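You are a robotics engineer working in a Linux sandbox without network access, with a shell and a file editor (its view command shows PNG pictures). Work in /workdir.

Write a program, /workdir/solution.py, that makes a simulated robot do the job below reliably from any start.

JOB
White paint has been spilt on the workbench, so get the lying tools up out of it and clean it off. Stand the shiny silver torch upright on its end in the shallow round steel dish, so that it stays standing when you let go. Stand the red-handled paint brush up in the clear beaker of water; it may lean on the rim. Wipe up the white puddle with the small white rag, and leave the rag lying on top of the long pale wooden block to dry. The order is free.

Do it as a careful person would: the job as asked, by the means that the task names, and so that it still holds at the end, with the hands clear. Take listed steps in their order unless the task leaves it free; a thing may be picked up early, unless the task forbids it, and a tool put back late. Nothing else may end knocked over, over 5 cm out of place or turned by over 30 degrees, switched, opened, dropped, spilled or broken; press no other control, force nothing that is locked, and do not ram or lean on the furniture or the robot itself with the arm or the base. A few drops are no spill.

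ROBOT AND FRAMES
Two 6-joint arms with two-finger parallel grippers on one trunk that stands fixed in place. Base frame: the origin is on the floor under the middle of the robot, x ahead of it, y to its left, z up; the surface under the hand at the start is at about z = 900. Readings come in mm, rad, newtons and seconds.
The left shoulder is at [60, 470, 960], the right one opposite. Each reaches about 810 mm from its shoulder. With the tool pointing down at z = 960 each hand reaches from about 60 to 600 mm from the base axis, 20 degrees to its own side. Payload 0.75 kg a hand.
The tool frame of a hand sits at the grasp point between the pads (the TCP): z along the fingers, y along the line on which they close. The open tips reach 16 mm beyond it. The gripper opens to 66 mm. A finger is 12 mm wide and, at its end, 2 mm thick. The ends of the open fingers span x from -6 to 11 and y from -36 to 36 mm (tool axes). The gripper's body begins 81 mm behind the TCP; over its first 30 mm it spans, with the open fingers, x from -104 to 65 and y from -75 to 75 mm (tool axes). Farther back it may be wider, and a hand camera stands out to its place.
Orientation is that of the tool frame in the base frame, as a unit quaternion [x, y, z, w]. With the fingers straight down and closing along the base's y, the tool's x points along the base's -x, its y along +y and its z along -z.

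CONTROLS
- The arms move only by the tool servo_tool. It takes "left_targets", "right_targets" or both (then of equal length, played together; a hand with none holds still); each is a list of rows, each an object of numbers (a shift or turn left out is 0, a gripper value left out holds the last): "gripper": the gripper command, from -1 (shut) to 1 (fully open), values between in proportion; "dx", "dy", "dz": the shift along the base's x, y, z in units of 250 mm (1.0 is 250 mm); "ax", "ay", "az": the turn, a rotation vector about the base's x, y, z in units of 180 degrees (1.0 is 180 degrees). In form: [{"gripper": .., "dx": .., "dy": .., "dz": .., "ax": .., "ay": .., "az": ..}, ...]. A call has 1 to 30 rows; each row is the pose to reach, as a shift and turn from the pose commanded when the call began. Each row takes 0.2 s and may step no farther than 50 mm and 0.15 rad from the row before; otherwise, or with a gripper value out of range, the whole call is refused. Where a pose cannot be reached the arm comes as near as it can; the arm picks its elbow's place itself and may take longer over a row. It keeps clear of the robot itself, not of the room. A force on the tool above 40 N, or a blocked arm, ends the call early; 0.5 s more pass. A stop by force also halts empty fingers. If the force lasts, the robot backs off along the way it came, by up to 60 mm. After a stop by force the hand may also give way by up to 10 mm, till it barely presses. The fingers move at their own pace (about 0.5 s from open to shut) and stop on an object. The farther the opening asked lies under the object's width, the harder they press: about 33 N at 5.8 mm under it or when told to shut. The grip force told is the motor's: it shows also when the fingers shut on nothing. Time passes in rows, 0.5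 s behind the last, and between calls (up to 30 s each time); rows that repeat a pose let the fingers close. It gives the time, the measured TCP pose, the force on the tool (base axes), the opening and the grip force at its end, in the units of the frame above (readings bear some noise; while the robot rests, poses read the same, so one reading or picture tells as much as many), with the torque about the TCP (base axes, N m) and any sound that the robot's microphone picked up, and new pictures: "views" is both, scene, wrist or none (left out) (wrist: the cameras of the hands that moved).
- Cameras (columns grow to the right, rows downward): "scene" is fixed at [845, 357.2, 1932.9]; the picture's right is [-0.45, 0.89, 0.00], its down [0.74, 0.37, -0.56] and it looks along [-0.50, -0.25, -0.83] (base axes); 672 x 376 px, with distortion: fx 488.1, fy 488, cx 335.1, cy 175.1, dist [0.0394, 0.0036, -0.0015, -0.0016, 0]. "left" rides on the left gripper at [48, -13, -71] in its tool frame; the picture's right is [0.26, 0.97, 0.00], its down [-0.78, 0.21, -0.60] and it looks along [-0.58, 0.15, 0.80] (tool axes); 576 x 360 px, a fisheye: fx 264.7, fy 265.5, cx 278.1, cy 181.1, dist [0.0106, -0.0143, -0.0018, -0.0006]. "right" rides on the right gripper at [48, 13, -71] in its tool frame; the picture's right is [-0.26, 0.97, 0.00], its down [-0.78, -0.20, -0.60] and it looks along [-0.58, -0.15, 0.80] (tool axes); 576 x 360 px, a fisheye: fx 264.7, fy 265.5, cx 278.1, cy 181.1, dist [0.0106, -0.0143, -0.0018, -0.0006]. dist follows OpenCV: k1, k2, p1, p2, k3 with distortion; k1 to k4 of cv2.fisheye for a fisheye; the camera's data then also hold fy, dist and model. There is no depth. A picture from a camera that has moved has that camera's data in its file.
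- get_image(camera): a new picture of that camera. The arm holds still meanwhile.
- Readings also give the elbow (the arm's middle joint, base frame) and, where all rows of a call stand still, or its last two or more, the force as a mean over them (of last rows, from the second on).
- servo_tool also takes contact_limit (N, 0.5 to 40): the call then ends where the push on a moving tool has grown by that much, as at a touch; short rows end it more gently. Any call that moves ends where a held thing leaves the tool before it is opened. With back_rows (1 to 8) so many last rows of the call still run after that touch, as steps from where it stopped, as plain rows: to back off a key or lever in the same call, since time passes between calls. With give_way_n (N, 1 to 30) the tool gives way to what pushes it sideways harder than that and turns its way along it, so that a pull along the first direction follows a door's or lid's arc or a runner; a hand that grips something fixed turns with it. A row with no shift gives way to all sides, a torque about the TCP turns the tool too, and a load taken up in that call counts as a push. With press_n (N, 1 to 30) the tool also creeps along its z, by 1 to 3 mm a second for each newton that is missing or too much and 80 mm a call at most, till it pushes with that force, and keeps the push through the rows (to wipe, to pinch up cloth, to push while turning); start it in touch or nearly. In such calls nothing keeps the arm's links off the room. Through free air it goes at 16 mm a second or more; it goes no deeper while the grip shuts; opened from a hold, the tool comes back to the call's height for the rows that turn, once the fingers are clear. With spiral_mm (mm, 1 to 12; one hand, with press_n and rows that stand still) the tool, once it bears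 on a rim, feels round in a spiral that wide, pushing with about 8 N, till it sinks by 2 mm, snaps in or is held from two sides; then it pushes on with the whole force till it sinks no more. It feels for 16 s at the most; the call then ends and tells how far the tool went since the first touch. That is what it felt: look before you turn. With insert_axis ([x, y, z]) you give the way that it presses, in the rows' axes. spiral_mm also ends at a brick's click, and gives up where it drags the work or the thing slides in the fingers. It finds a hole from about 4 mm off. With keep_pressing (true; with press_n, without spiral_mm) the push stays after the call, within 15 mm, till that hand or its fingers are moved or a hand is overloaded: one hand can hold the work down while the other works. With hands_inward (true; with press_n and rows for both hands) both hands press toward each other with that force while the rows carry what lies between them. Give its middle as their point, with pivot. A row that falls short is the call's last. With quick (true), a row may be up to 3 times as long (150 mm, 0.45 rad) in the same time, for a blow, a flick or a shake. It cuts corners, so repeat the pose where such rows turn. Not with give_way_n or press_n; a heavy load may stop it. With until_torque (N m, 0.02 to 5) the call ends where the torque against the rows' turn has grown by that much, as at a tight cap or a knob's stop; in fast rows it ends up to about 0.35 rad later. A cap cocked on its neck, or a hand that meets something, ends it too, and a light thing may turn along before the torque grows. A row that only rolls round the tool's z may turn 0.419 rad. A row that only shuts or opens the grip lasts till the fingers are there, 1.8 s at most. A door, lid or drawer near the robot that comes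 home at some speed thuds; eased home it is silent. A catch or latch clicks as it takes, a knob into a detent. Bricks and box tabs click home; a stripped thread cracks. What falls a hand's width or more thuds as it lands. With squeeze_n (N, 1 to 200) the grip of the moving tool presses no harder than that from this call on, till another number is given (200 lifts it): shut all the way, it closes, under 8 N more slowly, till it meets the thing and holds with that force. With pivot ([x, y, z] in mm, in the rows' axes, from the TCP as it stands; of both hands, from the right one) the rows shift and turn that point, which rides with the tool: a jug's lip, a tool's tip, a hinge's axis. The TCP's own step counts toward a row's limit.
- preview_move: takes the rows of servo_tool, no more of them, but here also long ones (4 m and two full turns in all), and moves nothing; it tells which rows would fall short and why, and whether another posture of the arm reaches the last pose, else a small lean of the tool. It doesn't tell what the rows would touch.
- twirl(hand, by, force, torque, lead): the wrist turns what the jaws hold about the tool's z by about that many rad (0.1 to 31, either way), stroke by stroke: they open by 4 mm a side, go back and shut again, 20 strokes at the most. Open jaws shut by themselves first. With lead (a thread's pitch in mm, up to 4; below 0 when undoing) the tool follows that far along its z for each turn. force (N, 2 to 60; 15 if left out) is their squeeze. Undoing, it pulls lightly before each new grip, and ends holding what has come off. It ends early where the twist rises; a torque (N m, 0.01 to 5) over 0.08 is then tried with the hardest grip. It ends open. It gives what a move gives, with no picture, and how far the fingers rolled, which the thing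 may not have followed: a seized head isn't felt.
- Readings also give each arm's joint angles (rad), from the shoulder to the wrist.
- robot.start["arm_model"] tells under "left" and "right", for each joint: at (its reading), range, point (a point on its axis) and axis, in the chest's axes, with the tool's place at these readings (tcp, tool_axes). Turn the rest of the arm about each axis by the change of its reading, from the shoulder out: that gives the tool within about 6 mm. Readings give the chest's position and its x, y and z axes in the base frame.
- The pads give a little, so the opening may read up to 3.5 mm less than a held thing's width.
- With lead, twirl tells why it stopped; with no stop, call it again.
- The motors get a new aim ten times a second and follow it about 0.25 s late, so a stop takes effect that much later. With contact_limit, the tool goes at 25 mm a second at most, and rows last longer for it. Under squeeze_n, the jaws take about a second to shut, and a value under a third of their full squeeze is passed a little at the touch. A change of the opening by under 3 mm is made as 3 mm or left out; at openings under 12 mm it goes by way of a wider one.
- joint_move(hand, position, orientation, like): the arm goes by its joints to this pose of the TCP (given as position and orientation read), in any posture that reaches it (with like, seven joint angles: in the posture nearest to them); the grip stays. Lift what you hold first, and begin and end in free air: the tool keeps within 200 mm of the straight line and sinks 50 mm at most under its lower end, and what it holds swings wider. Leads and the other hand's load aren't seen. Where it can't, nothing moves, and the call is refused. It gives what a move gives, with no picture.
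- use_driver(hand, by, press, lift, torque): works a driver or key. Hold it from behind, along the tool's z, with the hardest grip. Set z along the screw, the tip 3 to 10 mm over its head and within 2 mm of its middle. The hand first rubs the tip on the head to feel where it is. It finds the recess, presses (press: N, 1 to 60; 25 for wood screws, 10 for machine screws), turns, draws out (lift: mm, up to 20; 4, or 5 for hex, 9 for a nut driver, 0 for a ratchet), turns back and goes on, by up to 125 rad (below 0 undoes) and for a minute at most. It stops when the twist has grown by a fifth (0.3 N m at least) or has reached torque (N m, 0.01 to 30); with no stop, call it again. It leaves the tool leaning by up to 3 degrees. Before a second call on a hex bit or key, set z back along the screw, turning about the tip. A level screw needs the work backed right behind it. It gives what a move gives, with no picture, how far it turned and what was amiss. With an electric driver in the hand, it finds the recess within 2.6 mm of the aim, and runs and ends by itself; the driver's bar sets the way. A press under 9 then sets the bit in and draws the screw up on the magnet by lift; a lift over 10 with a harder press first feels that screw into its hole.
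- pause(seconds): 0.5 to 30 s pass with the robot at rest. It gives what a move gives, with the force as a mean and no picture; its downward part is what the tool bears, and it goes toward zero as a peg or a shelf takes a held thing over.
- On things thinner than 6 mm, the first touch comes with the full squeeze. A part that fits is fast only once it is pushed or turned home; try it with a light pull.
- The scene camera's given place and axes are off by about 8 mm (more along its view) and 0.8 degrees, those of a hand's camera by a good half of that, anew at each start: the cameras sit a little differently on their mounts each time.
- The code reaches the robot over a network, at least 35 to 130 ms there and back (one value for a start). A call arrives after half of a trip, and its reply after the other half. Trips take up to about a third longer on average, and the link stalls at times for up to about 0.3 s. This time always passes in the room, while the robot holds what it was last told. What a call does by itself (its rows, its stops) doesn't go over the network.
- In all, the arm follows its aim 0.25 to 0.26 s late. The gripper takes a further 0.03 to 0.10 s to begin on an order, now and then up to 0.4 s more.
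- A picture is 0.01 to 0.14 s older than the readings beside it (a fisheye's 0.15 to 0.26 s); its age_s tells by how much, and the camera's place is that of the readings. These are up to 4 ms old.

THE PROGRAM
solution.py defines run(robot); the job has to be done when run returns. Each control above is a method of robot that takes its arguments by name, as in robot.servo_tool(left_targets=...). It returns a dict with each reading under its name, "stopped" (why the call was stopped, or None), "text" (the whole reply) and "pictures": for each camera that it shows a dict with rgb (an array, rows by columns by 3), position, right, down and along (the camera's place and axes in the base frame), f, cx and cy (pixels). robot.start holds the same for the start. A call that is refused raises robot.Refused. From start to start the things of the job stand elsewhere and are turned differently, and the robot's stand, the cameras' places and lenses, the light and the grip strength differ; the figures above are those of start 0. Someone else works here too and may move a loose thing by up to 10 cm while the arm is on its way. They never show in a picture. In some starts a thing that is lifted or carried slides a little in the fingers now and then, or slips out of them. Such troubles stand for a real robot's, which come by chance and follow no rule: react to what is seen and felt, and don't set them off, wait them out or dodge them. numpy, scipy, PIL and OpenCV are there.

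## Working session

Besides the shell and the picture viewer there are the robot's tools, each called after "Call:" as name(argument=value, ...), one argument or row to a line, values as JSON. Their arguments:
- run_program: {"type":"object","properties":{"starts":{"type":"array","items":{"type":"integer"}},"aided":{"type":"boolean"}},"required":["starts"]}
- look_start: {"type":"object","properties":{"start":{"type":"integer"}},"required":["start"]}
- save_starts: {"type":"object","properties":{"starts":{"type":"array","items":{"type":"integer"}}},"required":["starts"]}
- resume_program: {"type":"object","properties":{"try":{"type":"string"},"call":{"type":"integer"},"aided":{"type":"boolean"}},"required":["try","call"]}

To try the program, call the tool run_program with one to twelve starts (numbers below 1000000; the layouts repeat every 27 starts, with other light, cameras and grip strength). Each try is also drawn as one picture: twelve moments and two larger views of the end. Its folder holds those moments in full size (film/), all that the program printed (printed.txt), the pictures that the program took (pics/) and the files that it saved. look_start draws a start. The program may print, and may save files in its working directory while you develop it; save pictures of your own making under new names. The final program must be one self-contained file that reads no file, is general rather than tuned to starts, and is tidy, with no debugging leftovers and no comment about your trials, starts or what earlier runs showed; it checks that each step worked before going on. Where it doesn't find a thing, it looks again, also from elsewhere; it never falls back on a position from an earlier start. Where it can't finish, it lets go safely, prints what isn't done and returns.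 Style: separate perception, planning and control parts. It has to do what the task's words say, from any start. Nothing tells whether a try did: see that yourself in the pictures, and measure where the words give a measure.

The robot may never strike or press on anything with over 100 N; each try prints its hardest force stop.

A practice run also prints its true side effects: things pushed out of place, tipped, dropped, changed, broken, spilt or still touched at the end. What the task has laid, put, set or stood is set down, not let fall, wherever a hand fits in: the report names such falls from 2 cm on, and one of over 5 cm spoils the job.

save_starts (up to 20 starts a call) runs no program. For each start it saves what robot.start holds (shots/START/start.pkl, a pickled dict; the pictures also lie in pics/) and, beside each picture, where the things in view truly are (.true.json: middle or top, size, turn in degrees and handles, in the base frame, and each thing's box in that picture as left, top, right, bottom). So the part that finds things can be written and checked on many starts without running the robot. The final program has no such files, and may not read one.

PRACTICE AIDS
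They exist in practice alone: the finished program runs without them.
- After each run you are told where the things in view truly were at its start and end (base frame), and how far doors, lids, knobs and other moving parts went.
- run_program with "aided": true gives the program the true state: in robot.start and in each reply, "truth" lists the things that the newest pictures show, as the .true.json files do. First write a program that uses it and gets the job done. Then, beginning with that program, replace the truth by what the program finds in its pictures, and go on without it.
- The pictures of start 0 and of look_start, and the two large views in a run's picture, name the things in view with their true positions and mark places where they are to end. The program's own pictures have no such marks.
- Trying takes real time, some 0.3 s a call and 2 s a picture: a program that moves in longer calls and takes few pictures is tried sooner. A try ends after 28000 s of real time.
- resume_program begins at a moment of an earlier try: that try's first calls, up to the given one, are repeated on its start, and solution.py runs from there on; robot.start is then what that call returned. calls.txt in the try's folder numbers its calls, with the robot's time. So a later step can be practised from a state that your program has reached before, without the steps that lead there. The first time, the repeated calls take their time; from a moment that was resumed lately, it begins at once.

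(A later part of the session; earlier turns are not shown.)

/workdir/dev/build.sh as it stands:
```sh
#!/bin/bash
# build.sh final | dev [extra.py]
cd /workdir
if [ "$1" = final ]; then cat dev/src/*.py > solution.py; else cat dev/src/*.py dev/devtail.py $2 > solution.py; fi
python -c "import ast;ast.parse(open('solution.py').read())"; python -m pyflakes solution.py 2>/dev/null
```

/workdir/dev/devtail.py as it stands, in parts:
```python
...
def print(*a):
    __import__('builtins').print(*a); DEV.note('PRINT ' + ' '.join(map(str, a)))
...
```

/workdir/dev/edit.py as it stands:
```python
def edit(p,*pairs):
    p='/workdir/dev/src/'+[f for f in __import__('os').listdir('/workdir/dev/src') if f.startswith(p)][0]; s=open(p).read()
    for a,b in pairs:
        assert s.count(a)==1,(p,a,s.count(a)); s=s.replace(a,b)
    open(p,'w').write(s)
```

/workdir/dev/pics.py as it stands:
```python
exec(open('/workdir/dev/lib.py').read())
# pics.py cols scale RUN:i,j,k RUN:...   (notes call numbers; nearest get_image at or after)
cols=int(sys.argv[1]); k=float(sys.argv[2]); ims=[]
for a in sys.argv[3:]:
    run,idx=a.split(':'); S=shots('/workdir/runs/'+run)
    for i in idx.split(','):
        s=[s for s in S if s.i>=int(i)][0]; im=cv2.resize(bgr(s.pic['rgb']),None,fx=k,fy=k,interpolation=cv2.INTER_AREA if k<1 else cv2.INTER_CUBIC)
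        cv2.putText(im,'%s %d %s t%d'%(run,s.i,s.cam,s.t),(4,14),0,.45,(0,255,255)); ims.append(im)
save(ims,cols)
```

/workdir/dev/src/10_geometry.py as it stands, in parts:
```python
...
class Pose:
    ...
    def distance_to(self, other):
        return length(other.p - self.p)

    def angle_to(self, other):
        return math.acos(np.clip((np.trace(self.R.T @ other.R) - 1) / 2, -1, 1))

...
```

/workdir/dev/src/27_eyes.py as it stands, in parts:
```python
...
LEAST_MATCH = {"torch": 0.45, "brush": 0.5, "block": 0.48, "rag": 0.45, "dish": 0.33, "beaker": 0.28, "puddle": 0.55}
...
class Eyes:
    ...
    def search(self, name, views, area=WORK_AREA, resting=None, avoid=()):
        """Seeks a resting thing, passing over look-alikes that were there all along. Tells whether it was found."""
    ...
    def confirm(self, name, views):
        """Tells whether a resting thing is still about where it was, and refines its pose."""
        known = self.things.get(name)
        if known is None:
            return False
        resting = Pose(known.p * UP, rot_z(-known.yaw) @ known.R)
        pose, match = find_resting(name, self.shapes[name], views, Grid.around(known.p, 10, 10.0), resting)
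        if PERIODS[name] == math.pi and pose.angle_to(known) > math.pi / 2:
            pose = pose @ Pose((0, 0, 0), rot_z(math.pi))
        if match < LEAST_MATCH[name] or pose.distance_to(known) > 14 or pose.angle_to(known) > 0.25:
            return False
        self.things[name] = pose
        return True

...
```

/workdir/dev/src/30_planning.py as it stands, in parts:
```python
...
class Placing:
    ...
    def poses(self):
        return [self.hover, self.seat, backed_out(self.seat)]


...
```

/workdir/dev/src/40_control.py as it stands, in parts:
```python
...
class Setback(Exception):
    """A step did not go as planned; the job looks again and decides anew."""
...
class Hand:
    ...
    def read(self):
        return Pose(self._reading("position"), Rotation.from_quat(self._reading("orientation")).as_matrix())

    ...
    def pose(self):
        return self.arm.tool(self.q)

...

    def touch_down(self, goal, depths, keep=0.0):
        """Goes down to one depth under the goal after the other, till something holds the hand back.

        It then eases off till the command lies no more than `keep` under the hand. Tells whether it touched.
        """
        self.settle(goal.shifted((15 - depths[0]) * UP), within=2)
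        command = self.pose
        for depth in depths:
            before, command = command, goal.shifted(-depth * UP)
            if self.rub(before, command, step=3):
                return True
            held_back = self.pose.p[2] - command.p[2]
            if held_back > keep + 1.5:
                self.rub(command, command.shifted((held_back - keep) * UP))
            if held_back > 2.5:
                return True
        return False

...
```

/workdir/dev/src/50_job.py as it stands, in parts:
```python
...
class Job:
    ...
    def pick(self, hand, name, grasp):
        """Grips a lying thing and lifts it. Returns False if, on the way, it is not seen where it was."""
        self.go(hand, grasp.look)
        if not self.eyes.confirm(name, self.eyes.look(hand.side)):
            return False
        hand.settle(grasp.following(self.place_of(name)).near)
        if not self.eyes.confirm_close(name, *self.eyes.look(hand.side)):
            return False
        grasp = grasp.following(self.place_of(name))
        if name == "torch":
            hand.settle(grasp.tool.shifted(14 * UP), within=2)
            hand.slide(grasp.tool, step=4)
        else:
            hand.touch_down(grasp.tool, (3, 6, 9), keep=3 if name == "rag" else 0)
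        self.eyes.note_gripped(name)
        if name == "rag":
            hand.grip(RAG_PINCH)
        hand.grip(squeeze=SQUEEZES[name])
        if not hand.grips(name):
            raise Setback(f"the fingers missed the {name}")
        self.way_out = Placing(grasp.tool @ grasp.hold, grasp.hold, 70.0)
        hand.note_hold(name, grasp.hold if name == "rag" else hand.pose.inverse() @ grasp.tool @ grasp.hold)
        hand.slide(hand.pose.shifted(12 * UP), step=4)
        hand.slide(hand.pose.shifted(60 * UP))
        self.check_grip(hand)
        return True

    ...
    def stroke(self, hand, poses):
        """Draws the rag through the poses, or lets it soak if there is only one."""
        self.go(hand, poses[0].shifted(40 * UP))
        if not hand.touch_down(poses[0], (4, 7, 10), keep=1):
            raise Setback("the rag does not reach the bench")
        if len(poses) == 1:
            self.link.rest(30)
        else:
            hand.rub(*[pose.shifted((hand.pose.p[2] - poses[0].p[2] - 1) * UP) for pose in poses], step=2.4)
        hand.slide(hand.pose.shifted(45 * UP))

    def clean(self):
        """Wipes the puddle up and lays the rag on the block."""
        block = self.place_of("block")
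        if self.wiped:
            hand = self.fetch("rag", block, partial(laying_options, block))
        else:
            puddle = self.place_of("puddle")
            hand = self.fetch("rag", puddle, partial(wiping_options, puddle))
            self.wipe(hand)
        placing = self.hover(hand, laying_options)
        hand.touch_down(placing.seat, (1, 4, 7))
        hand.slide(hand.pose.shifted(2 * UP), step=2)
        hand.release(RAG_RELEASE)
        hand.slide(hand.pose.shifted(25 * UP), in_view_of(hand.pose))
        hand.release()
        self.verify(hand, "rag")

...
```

```bash
cd /workdir; grep -E "rag|touch|grip|paint|PRINT|reg " runs/047_start71/notes.txt | grep -v "plan \|grip 66" | cut -c1-125 | sed -n 3,62p
```

```text
59 t79 touch True l err[-0.2  0.6  0.4][-0.3  0.4 -0. ] F[  0  -2 -11] g27.2/27.0
69 t100 rest rag n3 l0 m0.69 at[600 236 903] y138 t-0
74 t105 close rag True at[600 236 903] y138 t-0
80 t112 touch True l err[-1.1 -1.1 -3.8][ 0.  -0.4 -0.1] F[-5  2 -7] g66.0/0.0
81 t113 grip 12.0 z896.7 l F[-6  2 -7] g11.8/0.1
82 t115 grip 0 z897.6 l F[-4  0  1] g6.0/22.7
88 t122 paint 4320 at[412 -50] l F[2 0 5] g8.0/4.1
93 t131 touch False l err[ 0.1  0.7 -7.6][ 0.  -0.   0.1] F[ 2 -1 10] g8.0/3.5
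93 t131 PRINT Setback: the rag does not reach the bench.
108 t151 touch True l err[-0.6 -2.  -4.4][ 0.2 -0.2 -0.6] F[-2  0 -9] g8.0/3.9
129 t180 rest rag n11 l20 m0.13 at[439 411 923] y49 t-0
129 t180 rest rag n48 l0 m0.75 at[598 231 903] y133 t-0
133 t190 rest rag n3 l0 m0.64 at[603 223 903] y128 t-0
138 t194 close rag True at[603 224 903] y128 t-0
143 t200 touch True l err[ 0.1 -1.  -5.5][-0.3 -0.1  0.1] F[-7  1 -4] g66.0/0.1
144 t202 grip 12.0 z896.7 l F[-10   4  -4] g11.6/0.2
145 t204 grip 0 z897.6 l F[-4  0  0] g6.2/16.5
151 t211 paint 4509 at[409 -47] l F[0 1 4] g6.2/16.3
159 t222 touch True l err[-1.6  2.2 -4.9][-0.5 -0.2  0.2] F[-5 12 -3] g6.2/16.4
169 t246 touch True l err[ 0.3  0.9 -4.7][-0. -0. -0.] F[-8 10 -4] g6.0/16.5
175 t255 paint 3380 at[417 -74] l F[ 5 -8  3] g6.0/16.1
181 t264 touch False l err[ 1.1  1.7 -7.6][-0.  -0.4  0.5] F[ 3 -6 13] g6.0/15.5
181 t264 PRINT Setback: the rag does not reach the bench.
198 t287 touch True l err[-0.5  0.7 -2.6][-0.   0.  -0.1] F[ 5 -1 -7] g7.6/4.2
219 t316 rest rag n11 l20 m0.13 at[452 398 923] y49 t-0
219 t316 rest rag n48 l0 m0.67 at[603 227 903] y132 t-0
230 t335 touch True r err[ 1.1  1.5 -1. ][ 0.3 -0.   0.3] F[ 2  0 -6] g66.0/0.1
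231 t336 grip 0 z899.2 r F[4 0 0] g28.0/33.1
270 t394 rest rag n3 l0 m0.70 at[610 220 903] y143 t-0
275 t400 close rag True at[611 221 903] y127 t-0
279 t405 touch True l err[ 0.3  0.7 -4.8][-0.2 -0.2  0. ] F[ 3  2 12] g65.8/0.9
280 t406 grip 12.0 z894.4 l F[ 2 -1 13] g12.2/2.5
281 t407 grip 0 z894.5 l F[ 1  0 12] g12.2/2.5
287 t416 paint 3308 at[417 -74] l F[-2  3  2] g8.2/2.9
293 t425 touch False l err[-1.3  0.2 -8. ][-0.4 -0.3  0.3] F[ 1 -2  9] g8.2/2.9
293 t425 PRINT Setback: the rag does not reach the bench.
309 t446 touch True l err[-0.1 -0.8 -4.1][ 0.  -0.3 -0.1] F[ 4  0 -7] g8.2/2.6
330 t474 rest rag n11 l20 m0.13 at[452 398 923] y49 t-0
330 t474 rest rag n48 l0 m0.65 at[408 -49 903] y117 t-0
330 t474 rest rag n48 l0 m0.60 at[607 227 903] y124 t-0
334 t484 rest rag n3 l0 m0.70 at[613 217 903] y116 t-0
337 t487 close rag True at[607 214 903] y126 t-0
341 t492 touch True l err[ 1.1  0.4 -4.7][-0.4 -0.3  0.5] F[-5  2  9] g65.6/0.0
342 t494 grip 12.0 z895.3 l F[-1  2  8] g10.8/3.4
343 t495 grip 0 z895.3 l F[-1  1  7] g10.8/3.5
349 t503 paint 3004 at[417 -74] l F[-2  3  1] g7.8/3.7
355 t512 touch False l err[ 0.5 -0.2 -7.8][ 0.1 -0.1  0.1] F[ 1 -3  8] g7.8/3.9
355 t512 PRINT Setback: the rag does not reach the bench.
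372 t534 touch True l err[-0.3  1.4 -4.1][ 0.1  0.1 -0.2] F[ -1  -1 -10] g7.8/4.5
393 t563 rest rag n11 l20 m0.13 at[440 412 923] y50 t-0
393 t563 rest rag n48 l0 m0.64 at[408 -50 903] y116 t-0
393 t563 rest rag n48 l0 m0.64 at[606 498 903] y90 t-0
393 t563 rest rag n48 l0 m0.63 at[599 222 903] y136 t-0
397 t573 rest rag n3 l0 m0.73 at[618 211 903] y123 t-0
401 t577 rest rag n3 l0 m0.68 at[599 222 903] y138 t-0
404 t581 rest rag n3 l0 m0.73 at[618 211 903] y124 t-0
408 t584 rest rag n3 l0 m0.68 at[599 222 903] y138 t-0
411 t589 rest rag n3 l0 m0.73 at[619 211 903] y123 t-0
415 t592 rest rag n3 l0 m0.69 at[599 222 903] y137 t-0
415 t592 PRINT Setback: the rag has moved.
```

```bash
cd /workdir && python dev/pics.py 4 0.72 047_start71:69,133,334,397
```

```text
(no output)
```

View /workdir/view/m0.png

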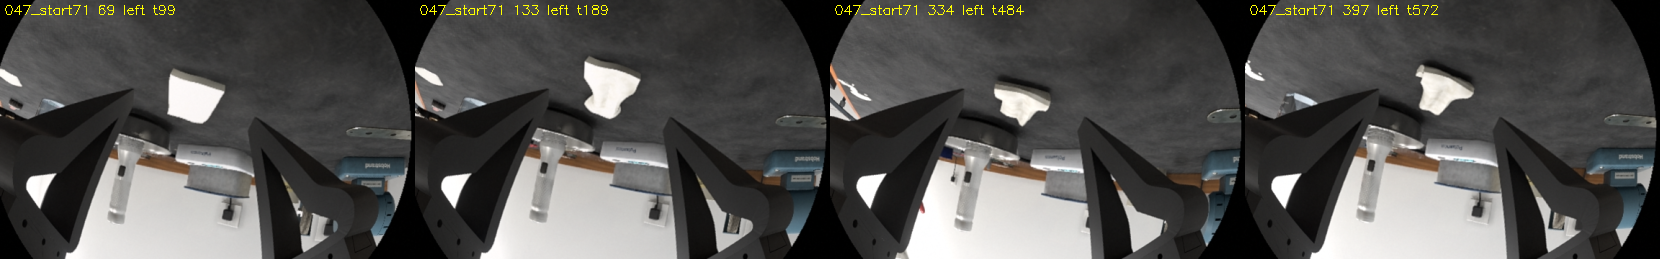

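```bash
cd /workdir && cat > /tmp/e6.py <<'E'
exec(open('/workdir/dev/edit.py').read())
edit('40',
('''    def touch_down(self, goal, depths, keep=0.0):''','''    def touch_down(self, goal, depths=range(3, 22, 3), keep=0.0):'''))
edit('50',
('''hand.touch_down(grasp.tool, (3, 6, 9), keep''','''hand.touch_down(grasp.tool, keep'''),
('''hand.touch_down(poses[0], (4, 7, 10), keep=1)''','''hand.touch_down(poses[0], keep=1)'''),
('''        hand.touch_down(placing.seat, (1, 4, 7))
''','''        if not hand.touch_down(placing.seat):
            raise Setback("the rag does not reach the block")
'''))
edit('27',
('''        if match < LEAST_MATCH[name] or pose.distance_to(known) > 14 or pose.angle_to(known) > 0.25:
''','''        # A rag that has been pinched keeps no exact shape.
        most_shift, most_turn = (30, 0.45) if name == "rag" else (14, 0.25)
        if match < LEAST_MATCH[name] or pose.distance_to(known) > most_shift or pose.angle_to(known) > most_turn:
'''))
E
python /tmp/e6.py; dev/build.sh dev; python dev/lint.py; cat > /tmp/t50.py <<'E'
import glob,re,numpy as np
for d in sorted(glob.glob('/workdir/runs/04[04-7]_*')):
    z={'l':[],'r':[]}
    for l in open(d+'/notes.txt'):
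        m=re.search(r'touch (\w+) (\w) err\[ *(\S+) +(\S+) +(\S+) *\]',l)
        if m: z[m[2]].append(float(m[5].split(']')[0]))
    print(d[-11:],' '.join('%s %.0f/%.0f/%.0f'%(s,min(v),np.median(v),max(v)) for s,v in z.items() if v),end=' | ')
E
python /tmp/t50.py
```

```text
unused [('run', 1843), ('_', 681)]
1847 lines
040_start44 l -4/-2/13 r -2/-0/3 | 040_start45 l 0/3/7 r 0/0/0 | 040_start46 l -3/-1/3 r -1/-1/-1 | 040_start47 l -11/5/8 r -4/0/26 | 040_start48 l -4/0/1 r 1/1/1 | 040_start49 l -2/-0/6 r 4/5/5 | 044_start43 l -1/1/7 r 0/0/0 | 044_start45 l -2/4/8 r 1/1/1 | 044_start50 l -1/1/12 r 3/3/3 | 044_start51 l -4/-1/2 r 8/8/8 | 044_start52 l -6/-0/6 r 4/4/4 | 044_start53 l -4/-2/3 r -0/-0/-0 | 045_start43 l -12/2/22 r 0/0/0 | 045_start54 l -6/0/2 r -3/-3/-3 | 045_start55 l -4/-2/24 r -2/-2/-2 | 045_start57 l -5/2/6 r 0/0/0 | 045_start58 l -4/-2/10 r 1/1/1 | 045_start59 l -1/0/13 r 0/0/0 | 046_start60 l -6/-2/4 r -1/-1/-1 | 046_start61 l -8/-2/6 r -2/-2/-2 | 046_start62 l -3/-1/12 r -3/-3/-3 | 046_start63 l -3/-1/15 r 1/1/1 | 046_start64 l -2/0/7 r -4/-4/-4 | 046_start65 l -2/2/10 r -2/-2/-2 | 047_start66 l -2/0/7 r 5/5/5 | 047_start67 l -3/-1/2 r -1/-1/-1 | 047_start68 l -7/-0/5 r 1/1/1 | 047_start69 l -3/0/6 r -1/0/1 | 047_start70 l -2/2/9 r -2/-2/-2 | 047_start71 l -8/-5/0 r -1/-1/-1 | 
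```

Call:
run_program(
  starts=[71,72,73,74,75,76],
)

```text
start 71: the program ran to its end; ended at 984 s after 514 calls; force stops 2, the hardest at 40 N; side effects: torch on the floor; torch was dropped, not set down; picture: runs/048_start71/film.png
truly, at the start (base frame, mm): torch middle [424.0, 138.0, 922.0], turned 16.0 degrees; steel parts dish middle [646.0, 87.0, 921.0], turned 16.0 degrees; paint brush middle [444.0, -400.0, 908.0], turned 87.0 degrees; water beaker middle [547.0, -80.0, 960.0], turned -107.0 degrees; white rag middle [595.0, 241.0, 903.0], its own corners [[542.0, 257.0, 903.0], [614.0, 193.0, 903.0], [647.0, 223.0, 903.0], [575.0, 287.0, 903.0]], 100% lying open; maple offcut middle [464.0, 431.0, 910.0], turned 50.0 degrees; guitar neck middle [204.0, -771.0, 992.0], turned -21.0 degrees; inner neck holder bar middle [259.0, -807.0, 1020.0], turned to -0.0 degrees (shut 0.0, open 110.0); outer neck holder bar middle [95.0, -746.0, 980.0], turned to 0.6 degrees (shut 0.0, open 110.0); old bridge plate middle [600.0, 500.0, 906.0], turned -90.0 degrees; G guitar string middle [282.0, -815.0, 933.0]; B guitar string middle [300.0, -821.0, 941.0]; high E guitar string middle [324.0, -824.0, 944.0]; sanding block middle [628.0, -539.0, 910.0], turned -42.0 degrees; D guitar string middle [277.0, -820.0, 930.0]; A guitar string middle [282.0, -833.0, 932.0]
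truly, at the end (base frame, mm): torch middle [292.0, 79.0, 20.0], turned -87.0 degrees; steel parts dish middle [646.0, 87.0, 921.0], turned 16.0 degrees; paint brush middle [572.0, -73.0, 1002.0], turned -168.0 degrees; water beaker middle [547.0, -80.0, 960.0], turned -107.0 degrees; white rag middle [457.0, 424.0, 925.0], its own corners [[450.0, 379.0, 923.0], [499.0, 438.0, 923.0], [474.0, 467.0, 923.0], [417.0, 406.0, 923.0]], 81% lying open; maple offcut middle [464.0, 431.0, 910.0], turned 50.0 degrees; guitar neck middle [204.0, -771.0, 992.0], turned -21.0 degrees; inner neck holder bar middle [259.0, -807.0, 1020.0], turned to -0.0 degrees (shut 0.0, open 110.0); sixth tuning peg middle [36.0, -662.0, 975.0], turned to 0.0 degrees (shut 0.0, open 360.0); outer neck holder bar middle [95.0, -746.0, 980.0], turned to 0.6 degrees (shut 0.0, open 110.0); G guitar string middle [282.0, -815.0, 933.0]; B guitar string middle [300.0, -821.0, 941.0]; high E guitar string middle [324.0, -824.0, 944.0]; D guitar string middle [277.0, -820.0, 930.0]; A guitar string middle [282.0, -833.0, 932.0]
truly, parts that move: inner neck holder bar turns from 0 (shut) to 110 (open) degrees: -0 at the start, -0 to -0 on the way, -0 at the end; outer neck holder bar turns from 0 (shut) to 110 (open) degrees: 0.6 at the start, 0.6 to 0.6 on the way, 0.6 at the end; sixth tuning peg turns from 0 (shut) to 360 (open) degrees: 0 at the start, 0 to 0 on the way, 0 at the end; cleaner start key slides from 0 (shut) to 2 (open) mm: -0 at the start, -0 to -0 on the way, -0 at the end; cleaner lid turns from 0 (shut) to 105 (open) degrees: -0 at the start, -0 to -0 on the way, -0 at the end; buffing wheel turns from 0 (shut) to 360 (open) degrees: 0 at the start, 0 to 0 on the way, 0 at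 the end; fifth tuning peg turns from 0 (shut) to 360 (open) degrees: 0 at the start, 0 to 0 on the way, 0 at the end; screwdriver case lid turns from 0 (shut) to 115 (open) degrees: -0 at the start, -0 to -0 on the way, -0 at the end
Setback: the torch slipped in the fingers.
Setback: the dish is out of reach.
Setback: no hand can take the rag to its place.
Setback: no hand can take the rag to its place.
Setback: the brush slipped in the fingers.
Setback: the torch is no longer in sight.
Setback: the torch was not found.
Setback: no hand can take the torch to its place.
Setback: the torch was not found.
Setback: the torch was not found.
Not done: the torch does not stand in the dish.
The rag took no more paint: 12% of the puddle's area is left.

start 72: the program ran to its end; ended at 868 s after 372 calls; force stops 0; side effects: none; picture: runs/048_start72/film.png
truly, at the start (base frame, mm): torch middle [455.0, 114.0, 922.0], turned -89.0 degrees; steel parts dish middle [598.0, 99.0, 921.0], turned 101.0 degrees; paint brush middle [428.0, -389.0, 908.0], turned 176.0 degrees; water beaker middle [512.0, -140.0, 960.0], turned -21.0 degrees; white rag middle [545.0, 241.0, 903.0], its own corners [[492.0, 257.0, 903.0], [564.0, 193.0, 903.0], [597.0, 223.0, 903.0], [525.0, 287.0, 903.0]], 100% lying open; maple offcut middle [390.0, 522.0, 910.0], turned -20.0 degrees; guitar neck middle [154.0, -771.0, 992.0], turned -21.0 degrees; inner neck holder bar middle [209.0, -807.0, 1020.0], turned to -0.0 degrees (shut 0.0, open 110.0); sanding block middle [578.0, -539.0, 910.0], turned -42.0 degrees; high E guitar string middle [274.0, -824.0, 944.0]; B guitar string middle [250.0, -821.0, 941.0]; outer neck holder bar middle [45.0, -746.0, 980.0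], turned to 0.6 degrees (shut 0.0, open 110.0); G guitar string middle [232.0, -815.0, 933.0]; D guitar string middle [227.0, -820.0, 930.0]; A guitar string middle [232.0, -833.0, 932.0]; low E guitar string middle [242.0, -842.0, 934.0]
truly, at the end (base frame, mm): torch middle [595.0, 102.0, 996.0], turned -4.0 degrees; steel parts dish middle [598.0, 99.0, 921.0], turned 101.0 degrees; paint brush middle [537.0, -131.0, 1002.0], turned -161.0 degrees; water beaker middle [512.0, -140.0, 960.0], turned -21.0 degrees; white rag middle [382.0, 525.0, 925.0], its own corners [[332.0, 525.0, 923.0], [408.0, 489.0, 923.0], [430.0, 523.0, 923.0], [355.0, 562.0, 923.0]], 89% lying open; maple offcut middle [390.0, 522.0, 910.0], turned -20.0 degrees; guitar neck middle [154.0, -771.0, 992.0], turned -21.0 degrees; inner neck holder bar middle [209.0, -807.0, 1020.0], turned to -0.0 degrees (shut 0.0, open 110.0); old bridge plate middle [550.0, 500.0, 906.0], turned -90.0 degrees; sanding block middle [578.0, -539.0, 910.0], turned -42.0 degrees; outer neck holder bar middle [45.0, -746.0, 980.0], turned to 0.6 degrees (shut 0.0, open 110.0); high E guitar string middle [274.0, -824.0, 944.0]; B guitar string middle [250.0, -821.0, 941.0]; G guitar string middle [232.0, -815.0, 933.0]; D guitar string middle [227.0, -820.0, 930.0]
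truly, parts that move: inner neck holder bar turns from 0 (shut) to 110 (open) degrees: -0 at the start, -0 to -0 on the way, -0 at the end; outer neck holder bar turns from 0 (shut) to 110 (open) degrees: 0.6 at the start, 0.6 to 0.6 on the way, 0.6 at the end; cleaner lid turns from 0 (shut) to 105 (open) degrees: -0 at the start, -0 to -0 on the way, -0 at the end; buffing wheel turns from 0 (shut) to 360 (open) degrees: 0 at the start, 0 to 0 on the way, 0 at the end; cleaner start key slides from 0 (shut) to 2 (open) mm: -0 at the start, -0 to -0 on the way, -0 at the end; kitchen scale tare button slides from 0 (shut) to 2 (open) mm: -0 at the start, -0 to -0 on the way, -0 at the end; buffer power key slides from 0 (shut) to 2 (open) mm: -0 at the start, -0 to -0 on the way, -0 at the end; multimeter dial turns from 0 (shut) to 180 (open) degrees: 0 at the start, 0 to 0 on the way, 0 at the end
The rag took no more paint: 6% of the puddle's area is left.

start 73: the program ran to its end; ended at 846 s after 366 calls; force stops 0; side effects: none; picture: runs/048_start73/film.png
truly, at the start (base frame, mm): torch middle [369.0, 57.0, 922.0], turned -88.0 degrees; steel parts dish middle [490.0, 30.0, 921.0], turned -90.0 degrees; paint brush middle [421.0, -292.0, 908.0], turned 62.0 degrees; water beaker middle [460.0, -120.0, 960.0], turned -90.0 degrees; white rag middle [495.0, 191.0, 903.0], its own corners [[442.0, 207.0, 903.0], [514.0, 143.0, 903.0], [547.0, 173.0, 903.0], [475.0, 237.0, 903.0]], 100% lying open; maple offcut middle [321.0, 304.0, 910.0], turned -76.0 degrees; old bridge plate middle [500.0, 450.0, 906.0], turned -90.0 degrees; sanding block middle [528.0, -589.0, 910.0], turned -42.0 degrees; dull control plate middle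 [590.0, 430.0, 901.0], turned -95.0 degrees; black meter plug middle [597.0, -720.0, 967.0], turned -86.0 degrees; guitar neck middle [104.0, -821.0, 992.0], turned -21.0 degrees; inner neck holder bar middle [159.0, -857.0, 1020.0], turned to -0.0 degrees (shut 0.0, open 110.0); spare knob middle [654.0, -574.0, 912.0], turned -50.0 degrees; red meter plug middle [606.0, -738.0, 967.0], turned -86.0 degrees
truly, at the end (base frame, mm): torch middle [488.0, 29.0, 996.0], turned -20.0 degrees; steel parts dish middle [490.0, 30.0, 921.0], turned -90.0 degrees; paint brush middle [486.0, -117.0, 1002.0], turned -174.0 degrees; water beaker middle [460.0, -120.0, 960.0], turned -90.0 degrees; white rag middle [314.0, 312.0, 925.0], its own corners [[286.0, 351.0, 923.0], [296.0, 272.0, 923.0], [334.0, 268.0, 923.0], [329.0, 355.0, 923.0]], 87% lying open; maple offcut middle [321.0, 304.0, 910.0], turned -76.0 degrees; old bridge plate middle [500.0, 450.0, 906.0], turned -90.0 degrees; sanding block middle [528.0, -589.0, 910.0], turned -42.0 degrees; dull control plate middle [590.0, 430.0, 901.0], turned -95.0 degrees; guitar neck middle [104.0, -821.0, 992.0], turned -21.0 degrees; inner neck holder bar middle [159.0, -857.0, 1020.0], turned to -0.0 degrees (shut 0.0, open 110.0)
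truly, parts that move: inner neck holder bar turns from 0 (shut) to 110 (open) degrees: -0 at the start, -0 to -0 on the way, -0 at the end; cleaner start key slides from 0 (shut) to 2 (open) mm: -0 at the start, -0 to -0 on the way, -0 at the end; cleaner lid turns from 0 (shut) to 105 (open) degrees: -0 at the start, -0 to -0 on the way, -0 at the end; buffing wheel turns from 0 (shut) to 360 (open) degrees: 0 at the start, 0 to 0 on the way, 0 at the end; kitchen scale tare button slides from 0 (shut) to 2 (open) mm: -0 at the start, -0 to -0 on the way, -0 at the end; buffer power key slides from 0 (shut) to 2 (open) mm: -0 at the start, -0 to -0 on the way, -0 at the end; red tool case lid turns from 0 (shut) to 115 (open) degrees: -0 at the start, -0 to -0 on the way, -0 at the end; peg winder handle turns from 0 (shut) to 360 (open) degrees: 0 at the start, 0 to 0 on the way, 0 at the end
The rag took no more paint: 14% of the puddle's area is left.

start 74: the program ran to its end; ended at 1054 s after 484 calls; force stops 1, the hardest at 40 N; side effects: none; picture: runs/048_start74/film.png
truly, at the start (base frame, mm): torch middle [373.0, 124.0, 922.0], turned 65.0 degrees; steel parts dish middle [584.0, 85.0, 921.0], turned 164.0 degrees; paint brush middle [471.0, -291.0, 908.0], turned -159.0 degrees; water beaker middle [510.0, -140.0, 960.0], turned -150.0 degrees; white rag middle [545.0, 241.0, 903.0], its own corners [[492.0, 257.0, 903.0], [564.0, 193.0, 903.0], [597.0, 223.0, 903.0], [525.0, 287.0, 903.0]], 100% lying open; maple offcut middle [461.0, 395.0, 910.0], turned 174.0 degrees; old bridge plate middle [550.0, 500.0, 906.0], turned -90.0 degrees; guitar neck middle [154.0, -771.0, 992.0], turned -21.0 degrees; inner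 neck holder bar middle [209.0, -807.0, 1020.0], turned to -0.0 degrees (shut 0.0, open 110.0); sanding block middle [578.0, -539.0, 910.0], turned -42.0 degrees; sixth tuning peg middle [-14.0, -662.0, 975.0], turned to 0.0 degrees (shut 0.0, open 360.0); high E guitar string middle [274.0, -824.0, 944.0]; B guitar string middle [250.0, -821.0, 941.0]; G guitar string middle [232.0, -815.0, 933.0]; D guitar string middle [227.0, -820.0, 930.0]; dull control plate middle [640.0, 480.0, 901.0], turned -95.0 degrees
truly, at the end (base frame, mm): torch middle [385.0, 47.0, 922.0], turned 76.0 degrees; steel parts dish middle [584.0, 85.0, 921.0], turned 164.0 degrees; paint brush middle [512.0, -113.0, 1002.0], turned -94.0 degrees; water beaker middle [510.0, -140.0, 960.0], turned -150.0 degrees; white rag middle [453.0, 393.0, 924.0], its own corners [[405.0, 376.0, 923.0], [483.0, 366.0, 923.0], [502.0, 402.0, 923.0], [414.0, 415.0, 923.0]], 84% lying open; maple offcut middle [461.0, 395.0, 910.0], turned 174.0 degrees; guitar neck middle [154.0, -771.0, 992.0], turned -21.0 degrees; inner neck holder bar middle [209.0, -807.0, 1020.0], turned to -0.0 degrees (shut 0.0, open 110.0); old bridge plate middle [550.0, 500.0, 906.0], turned -90.0 degrees; sixth tuning peg middle [-14.0, -662.0, 975.0], turned to 0.0 degrees (shut 0.0, open 360.0); outer neck holder bar middle [45.0, -746.0, 980.0], turned to 0.6 degrees (shut 0.0, open 110.0); sanding block middle [578.0, -539.0, 910.0], turned -42.0 degrees; high E guitar string middle [274.0, -824.0, 944.0]; B guitar string middle [250.0, -821.0, 941.0]; G guitar string middle [232.0, -815.0, 933.0]; fifth tuning peg middle [-49.0, -651.0, 966.0], turned to 0.0 degrees (shut 0.0, open 360.0)
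truly, parts that move: inner neck holder bar turns from 0 (shut) to 110 (open) degrees: -0 at the start, -0 to -0 on the way, -0 at the end; sixth tuning peg turns from 0 (shut) to 360 (open) degrees: 0 at the start, 0 to 0 on the way, 0 at the end; fifth tuning peg turns from 0 (shut) to 360 (open) degrees: 0 at the start, 0 to 0 on the way, 0 at the end; cleaner start key slides from 0 (shut) to 2 (open) mm: -0 at the start, -0 to -0 on the way, -0 at the end; multimeter dial turns from 0 (shut) to 180 (open) degrees: 0 at the start, 0 to 0 on the way, 0 at the end; red tool case lid turns from 0 (shut) to 115 (open) degrees: -0 at the start, -0 to -0 on the way, -0 at the end; cleaner lid turns from 0 (shut) to 105 (open) degrees: -0 at the start, -0 to -0 on the way, -0 at the end; buffing wheel turns from 0 (shut) to 360 (open) degrees: 0 at the start, 0 to 0 on the way, 0 at the end
Setback: the torch has moved.
Setback: the torch does not sit well in the fingers.
Setback: the torch has moved.
Setback: the right arm cannot follow the line.
Setback: the right arm cannot reach the place.
Setback: the right arm cannot reach the place.
Setback: the right arm cannot reach the place.
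Setback: the right arm cannot follow the line.
Setback: the right arm cannot reach the place.
Setback: the right arm cannot reach the place.
Setback: the right arm cannot reach the place.
Setback: the right arm cannot follow the line.
Setback: the right arm cannot reach the place.
Setback: the right arm cannot reach the place.
Setback: the right arm cannot reach the place.
Setback: the right arm cannot follow the line.
Setback: the right arm cannot reach the place.
Setback: the right arm cannot reach the place.
Setback: the right arm cannot reach the place.
Not done: the torch does not stand in the dish.
The rag took no more paint: 9% of the puddle's area is left.

start 75: the program ran to its end; ended at 708 s after 326 calls; force stops 0; side effects: none; picture: runs/048_start75/film.png
truly, at the start (base frame, mm): torch middle [358.0, 144.0, 922.0], turned -80.0 degrees; steel parts dish middle [531.0, 43.0, 921.0], turned -85.0 degrees; paint brush middle [341.0, -449.0, 908.0], turned 165.0 degrees; water beaker middle [429.0, -139.0, 960.0], turned 92.0 degrees; white rag middle [495.0, 191.0, 903.0], its own corners [[442.0, 207.0, 903.0], [514.0, 143.0, 903.0], [547.0, 173.0, 903.0], [475.0, 237.0, 903.0]], 100% lying open; maple offcut middle [315.0, 432.0, 910.0], turned 56.0 degrees; old bridge plate middle [500.0, 450.0, 906.0], turned -90.0 degrees; sanding block middle [528.0, -589.0, 910.0], turned -42.0 degrees; dull control plate middle [590.0, 430.0, 901.0], turned -95.0 degrees; black meter plug middle [597.0, -720.0, 967.0], turned -86.0 degrees; guitar neck middle [104.0, -821.0, 992.0], turned -21.0 degrees; inner neck holder bar middle [159.0, -857.0, 1020.0], turned to -0.0 degrees (shut 0.0, open 110.0); spare knob middle [654.0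, -574.0, 912.0], turned -50.0 degrees; red meter plug middle [606.0, -738.0, 967.0], turned -86.0 degrees; neck screw middle [496.0, -798.0, 920.0], turned -111.0 degrees
truly, at the end (base frame, mm): torch middle [542.0, 56.0, 996.0], turned -5.0 degrees; steel parts dish middle [531.0, 43.0, 921.0], turned -84.0 degrees; paint brush middle [454.0, -131.0, 1002.0], turned -162.0 degrees; water beaker middle [429.0, -139.0, 960.0], turned 92.0 degrees; white rag middle [314.0, 427.0, 925.0], its own corners [[314.0, 379.0, 923.0], [353.0, 446.0, 923.0], [322.0, 474.0, 923.0], [277.0, 402.0, 923.0]], 83% lying open; maple offcut middle [315.0, 432.0, 910.0], turned 56.0 degrees; old bridge plate middle [500.0, 450.0, 906.0], turned -90.0 degrees; sanding block middle [528.0, -589.0, 910.0], turned -42.0 degrees; dull control plate middle [590.0, 430.0, 901.0], turned -95.0 degrees; guitar neck middle [104.0, -821.0, 992.0], turned -21.0 degrees; inner neck holder bar middle [159.0, -857.0, 1020.0], turned to -0.0 degrees (shut 0.0, open 110.0)
truly, parts that move: inner neck holder bar turns from 0 (shut) to 110 (open) degrees: -0 at the start, -0 to -0 on the way, -0 at the end; cleaner start key slides from 0 (shut) to 2 (open) mm: -0 at the start, -0 to -0 on the way, -0 at the end; cleaner lid turns from 0 (shut) to 105 (open) degrees: -0 at the start, -0 to -0 on the way, -0 at the end; buffing wheel turns from 0 (shut) to 360 (open) degrees: 0 at the start, 0 to 0 on the way, 0 at the end; kitchen scale tare button slides from 0 (shut) to 2 (open) mm: -0 at the start, -0 to -0 on the way, -0 at the end; buffer power key slides from 0 (shut) to 2 (open) mm: -0 at the start, -0 to -0 on the way, -0 at the end; multimeter dial turns from 0 (shut) to 180 (open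) degrees: 0 at the start, 0 to 0 on the way, 0 at the end; red tool case lid turns from 0 (shut) to 115 (open) degrees: -0 at the start, -0 to -0 on the way, -0 at the end
The rag took no more paint: 15% of the puddle's area is left.

start 76: the program ran to its end; ended at 779 s after 328 calls; force stops 0; side effects: none; picture: runs/048_start76/film.png
truly, at the start (base frame, mm): torch middle [390.0, 165.0, 922.0], turned -79.0 degrees; steel parts dish middle [574.0, 86.0, 921.0], turned 2.0 degrees; paint brush middle [565.0, -319.0, 908.0], turned 15.0 degrees; water beaker middle [546.0, -74.0, 960.0], turned -172.0 degrees; white rag middle [595.0, 241.0, 903.0], its own corners [[542.0, 257.0, 903.0], [614.0, 193.0, 903.0], [647.0, 223.0, 903.0], [575.0, 287.0, 903.0]], 100% lying open; maple offcut middle [415.0, 471.0, 910.0], turned -143.0 degrees; guitar neck middle [204.0, -771.0, 992.0], turned -21.0 degrees; inner neck holder bar middle [259.0, -807.0, 1020.0], turned to -0.0 degrees (shut 0.0, open 110.0); sixth tuning peg middle [36.0, -662.0, 975.0], turned to 0.0 degrees (shut 0.0, open 360.0); outer neck holder bar middle [95.0, -746.0, 980.0], turned to 0.6 degrees (shut 0.0, open 110.0); old bridge plate middle [600.0, 500.0, 906.0], turned -90.0 degrees; fifth tuning peg middle [1.0, -651.0, 966.0], turned to 0.0 degrees (shut 0.0, open 360.0); G guitar string middle [282.0, -815.0, 933.0]; B guitar string middle [300.0, -821.0, 941.0]; high E guitar string middle [324.0, -824.0, 944.0]; sanding block middle [628.0, -539.0, 910.0], turned -42.0 degrees
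truly, at the end (base frame, mm): torch middle [566.0, 89.0, 996.0], turned -12.0 degrees; steel parts dish middle [574.0, 86.0, 921.0], turned 2.0 degrees; paint brush middle [560.0, -51.0, 1002.0], turned -121.0 degrees; water beaker middle [546.0, -74.0, 960.0], turned -172.0 degrees; white rag middle [408.0, 460.0, 925.0], its own corners [[389.0, 416.0, 923.0], [448.0, 462.0, 923.0], [438.0, 495.0, 923.0], [364.0, 451.0, 923.0]], 83% lying open; maple offcut middle [415.0, 471.0, 910.0], turned -143.0 degrees; guitar neck middle [204.0, -771.0, 992.0], turned -21.0 degrees; sixth tuning peg middle [36.0, -662.0, 975.0], turned to 0.0 degrees (shut 0.0, open 360.0); inner neck holder bar middle [259.0, -807.0, 1020.0], turned to -0.0 degrees (shut 0.0, open 110.0); outer neck holder bar middle [95.0, -746.0, 980.0], turned to 0.6 degrees (shut 0.0, open 110.0); fifth tuning peg middle [1.0, -651.0, 966.0], turned to 0.0 degrees (shut 0.0, open 360.0); fourth tuning peg middle [-34.0, -640.0, 956.0], turned to 0.0 degrees (shut 0.0, open 360.0); G guitar string middle [282.0, -815.0, 933.0]; B guitar string middle [300.0, -821.0, 941.0]; old bridge plate middle [600.0, 500.0, 906.0], turned -90.0 degrees; high E guitar string middle [324.0, -824.0, 944.0]
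truly, parts that move: inner neck holder bar turns from 0 (shut) to 110 (open) degrees: -0 at the start, -0 to -0 on the way, -0 at the end; sixth tuning peg turns from 0 (shut) to 360 (open) degrees: 0 at the start, 0 to 0 on the way, 0 at the end; outer neck holder bar turns from 0 (shut) to 110 (open) degrees: 0.6 at the start, 0.6 to 0.6 on the way, 0.6 at the end; fifth tuning peg turns from 0 (shut) to 360 (open) degrees: 0 at the start, 0 to 0 on the way, 0 at the end; fourth tuning peg turns from 0 (shut) to 360 (open) degrees: 0 at the start, 0 to 0 on the way, 0 at the end; cleaner start key slides from 0 (shut) to 2 (open) mm: -0 at the start, -0 to -0 on the way, -0 at the end; cleaner lid turns from 0 (shut) to 105 (open) degrees: -0 at the start, -0 to -0 on the way, -0 at the end; buffing wheel turns from 0 (shut) to 360 (open) degrees: 0 at the start, 0 to 0 on the way, 0 at the end
The rag took no more paint: 8% of the puddle's area is left.
```

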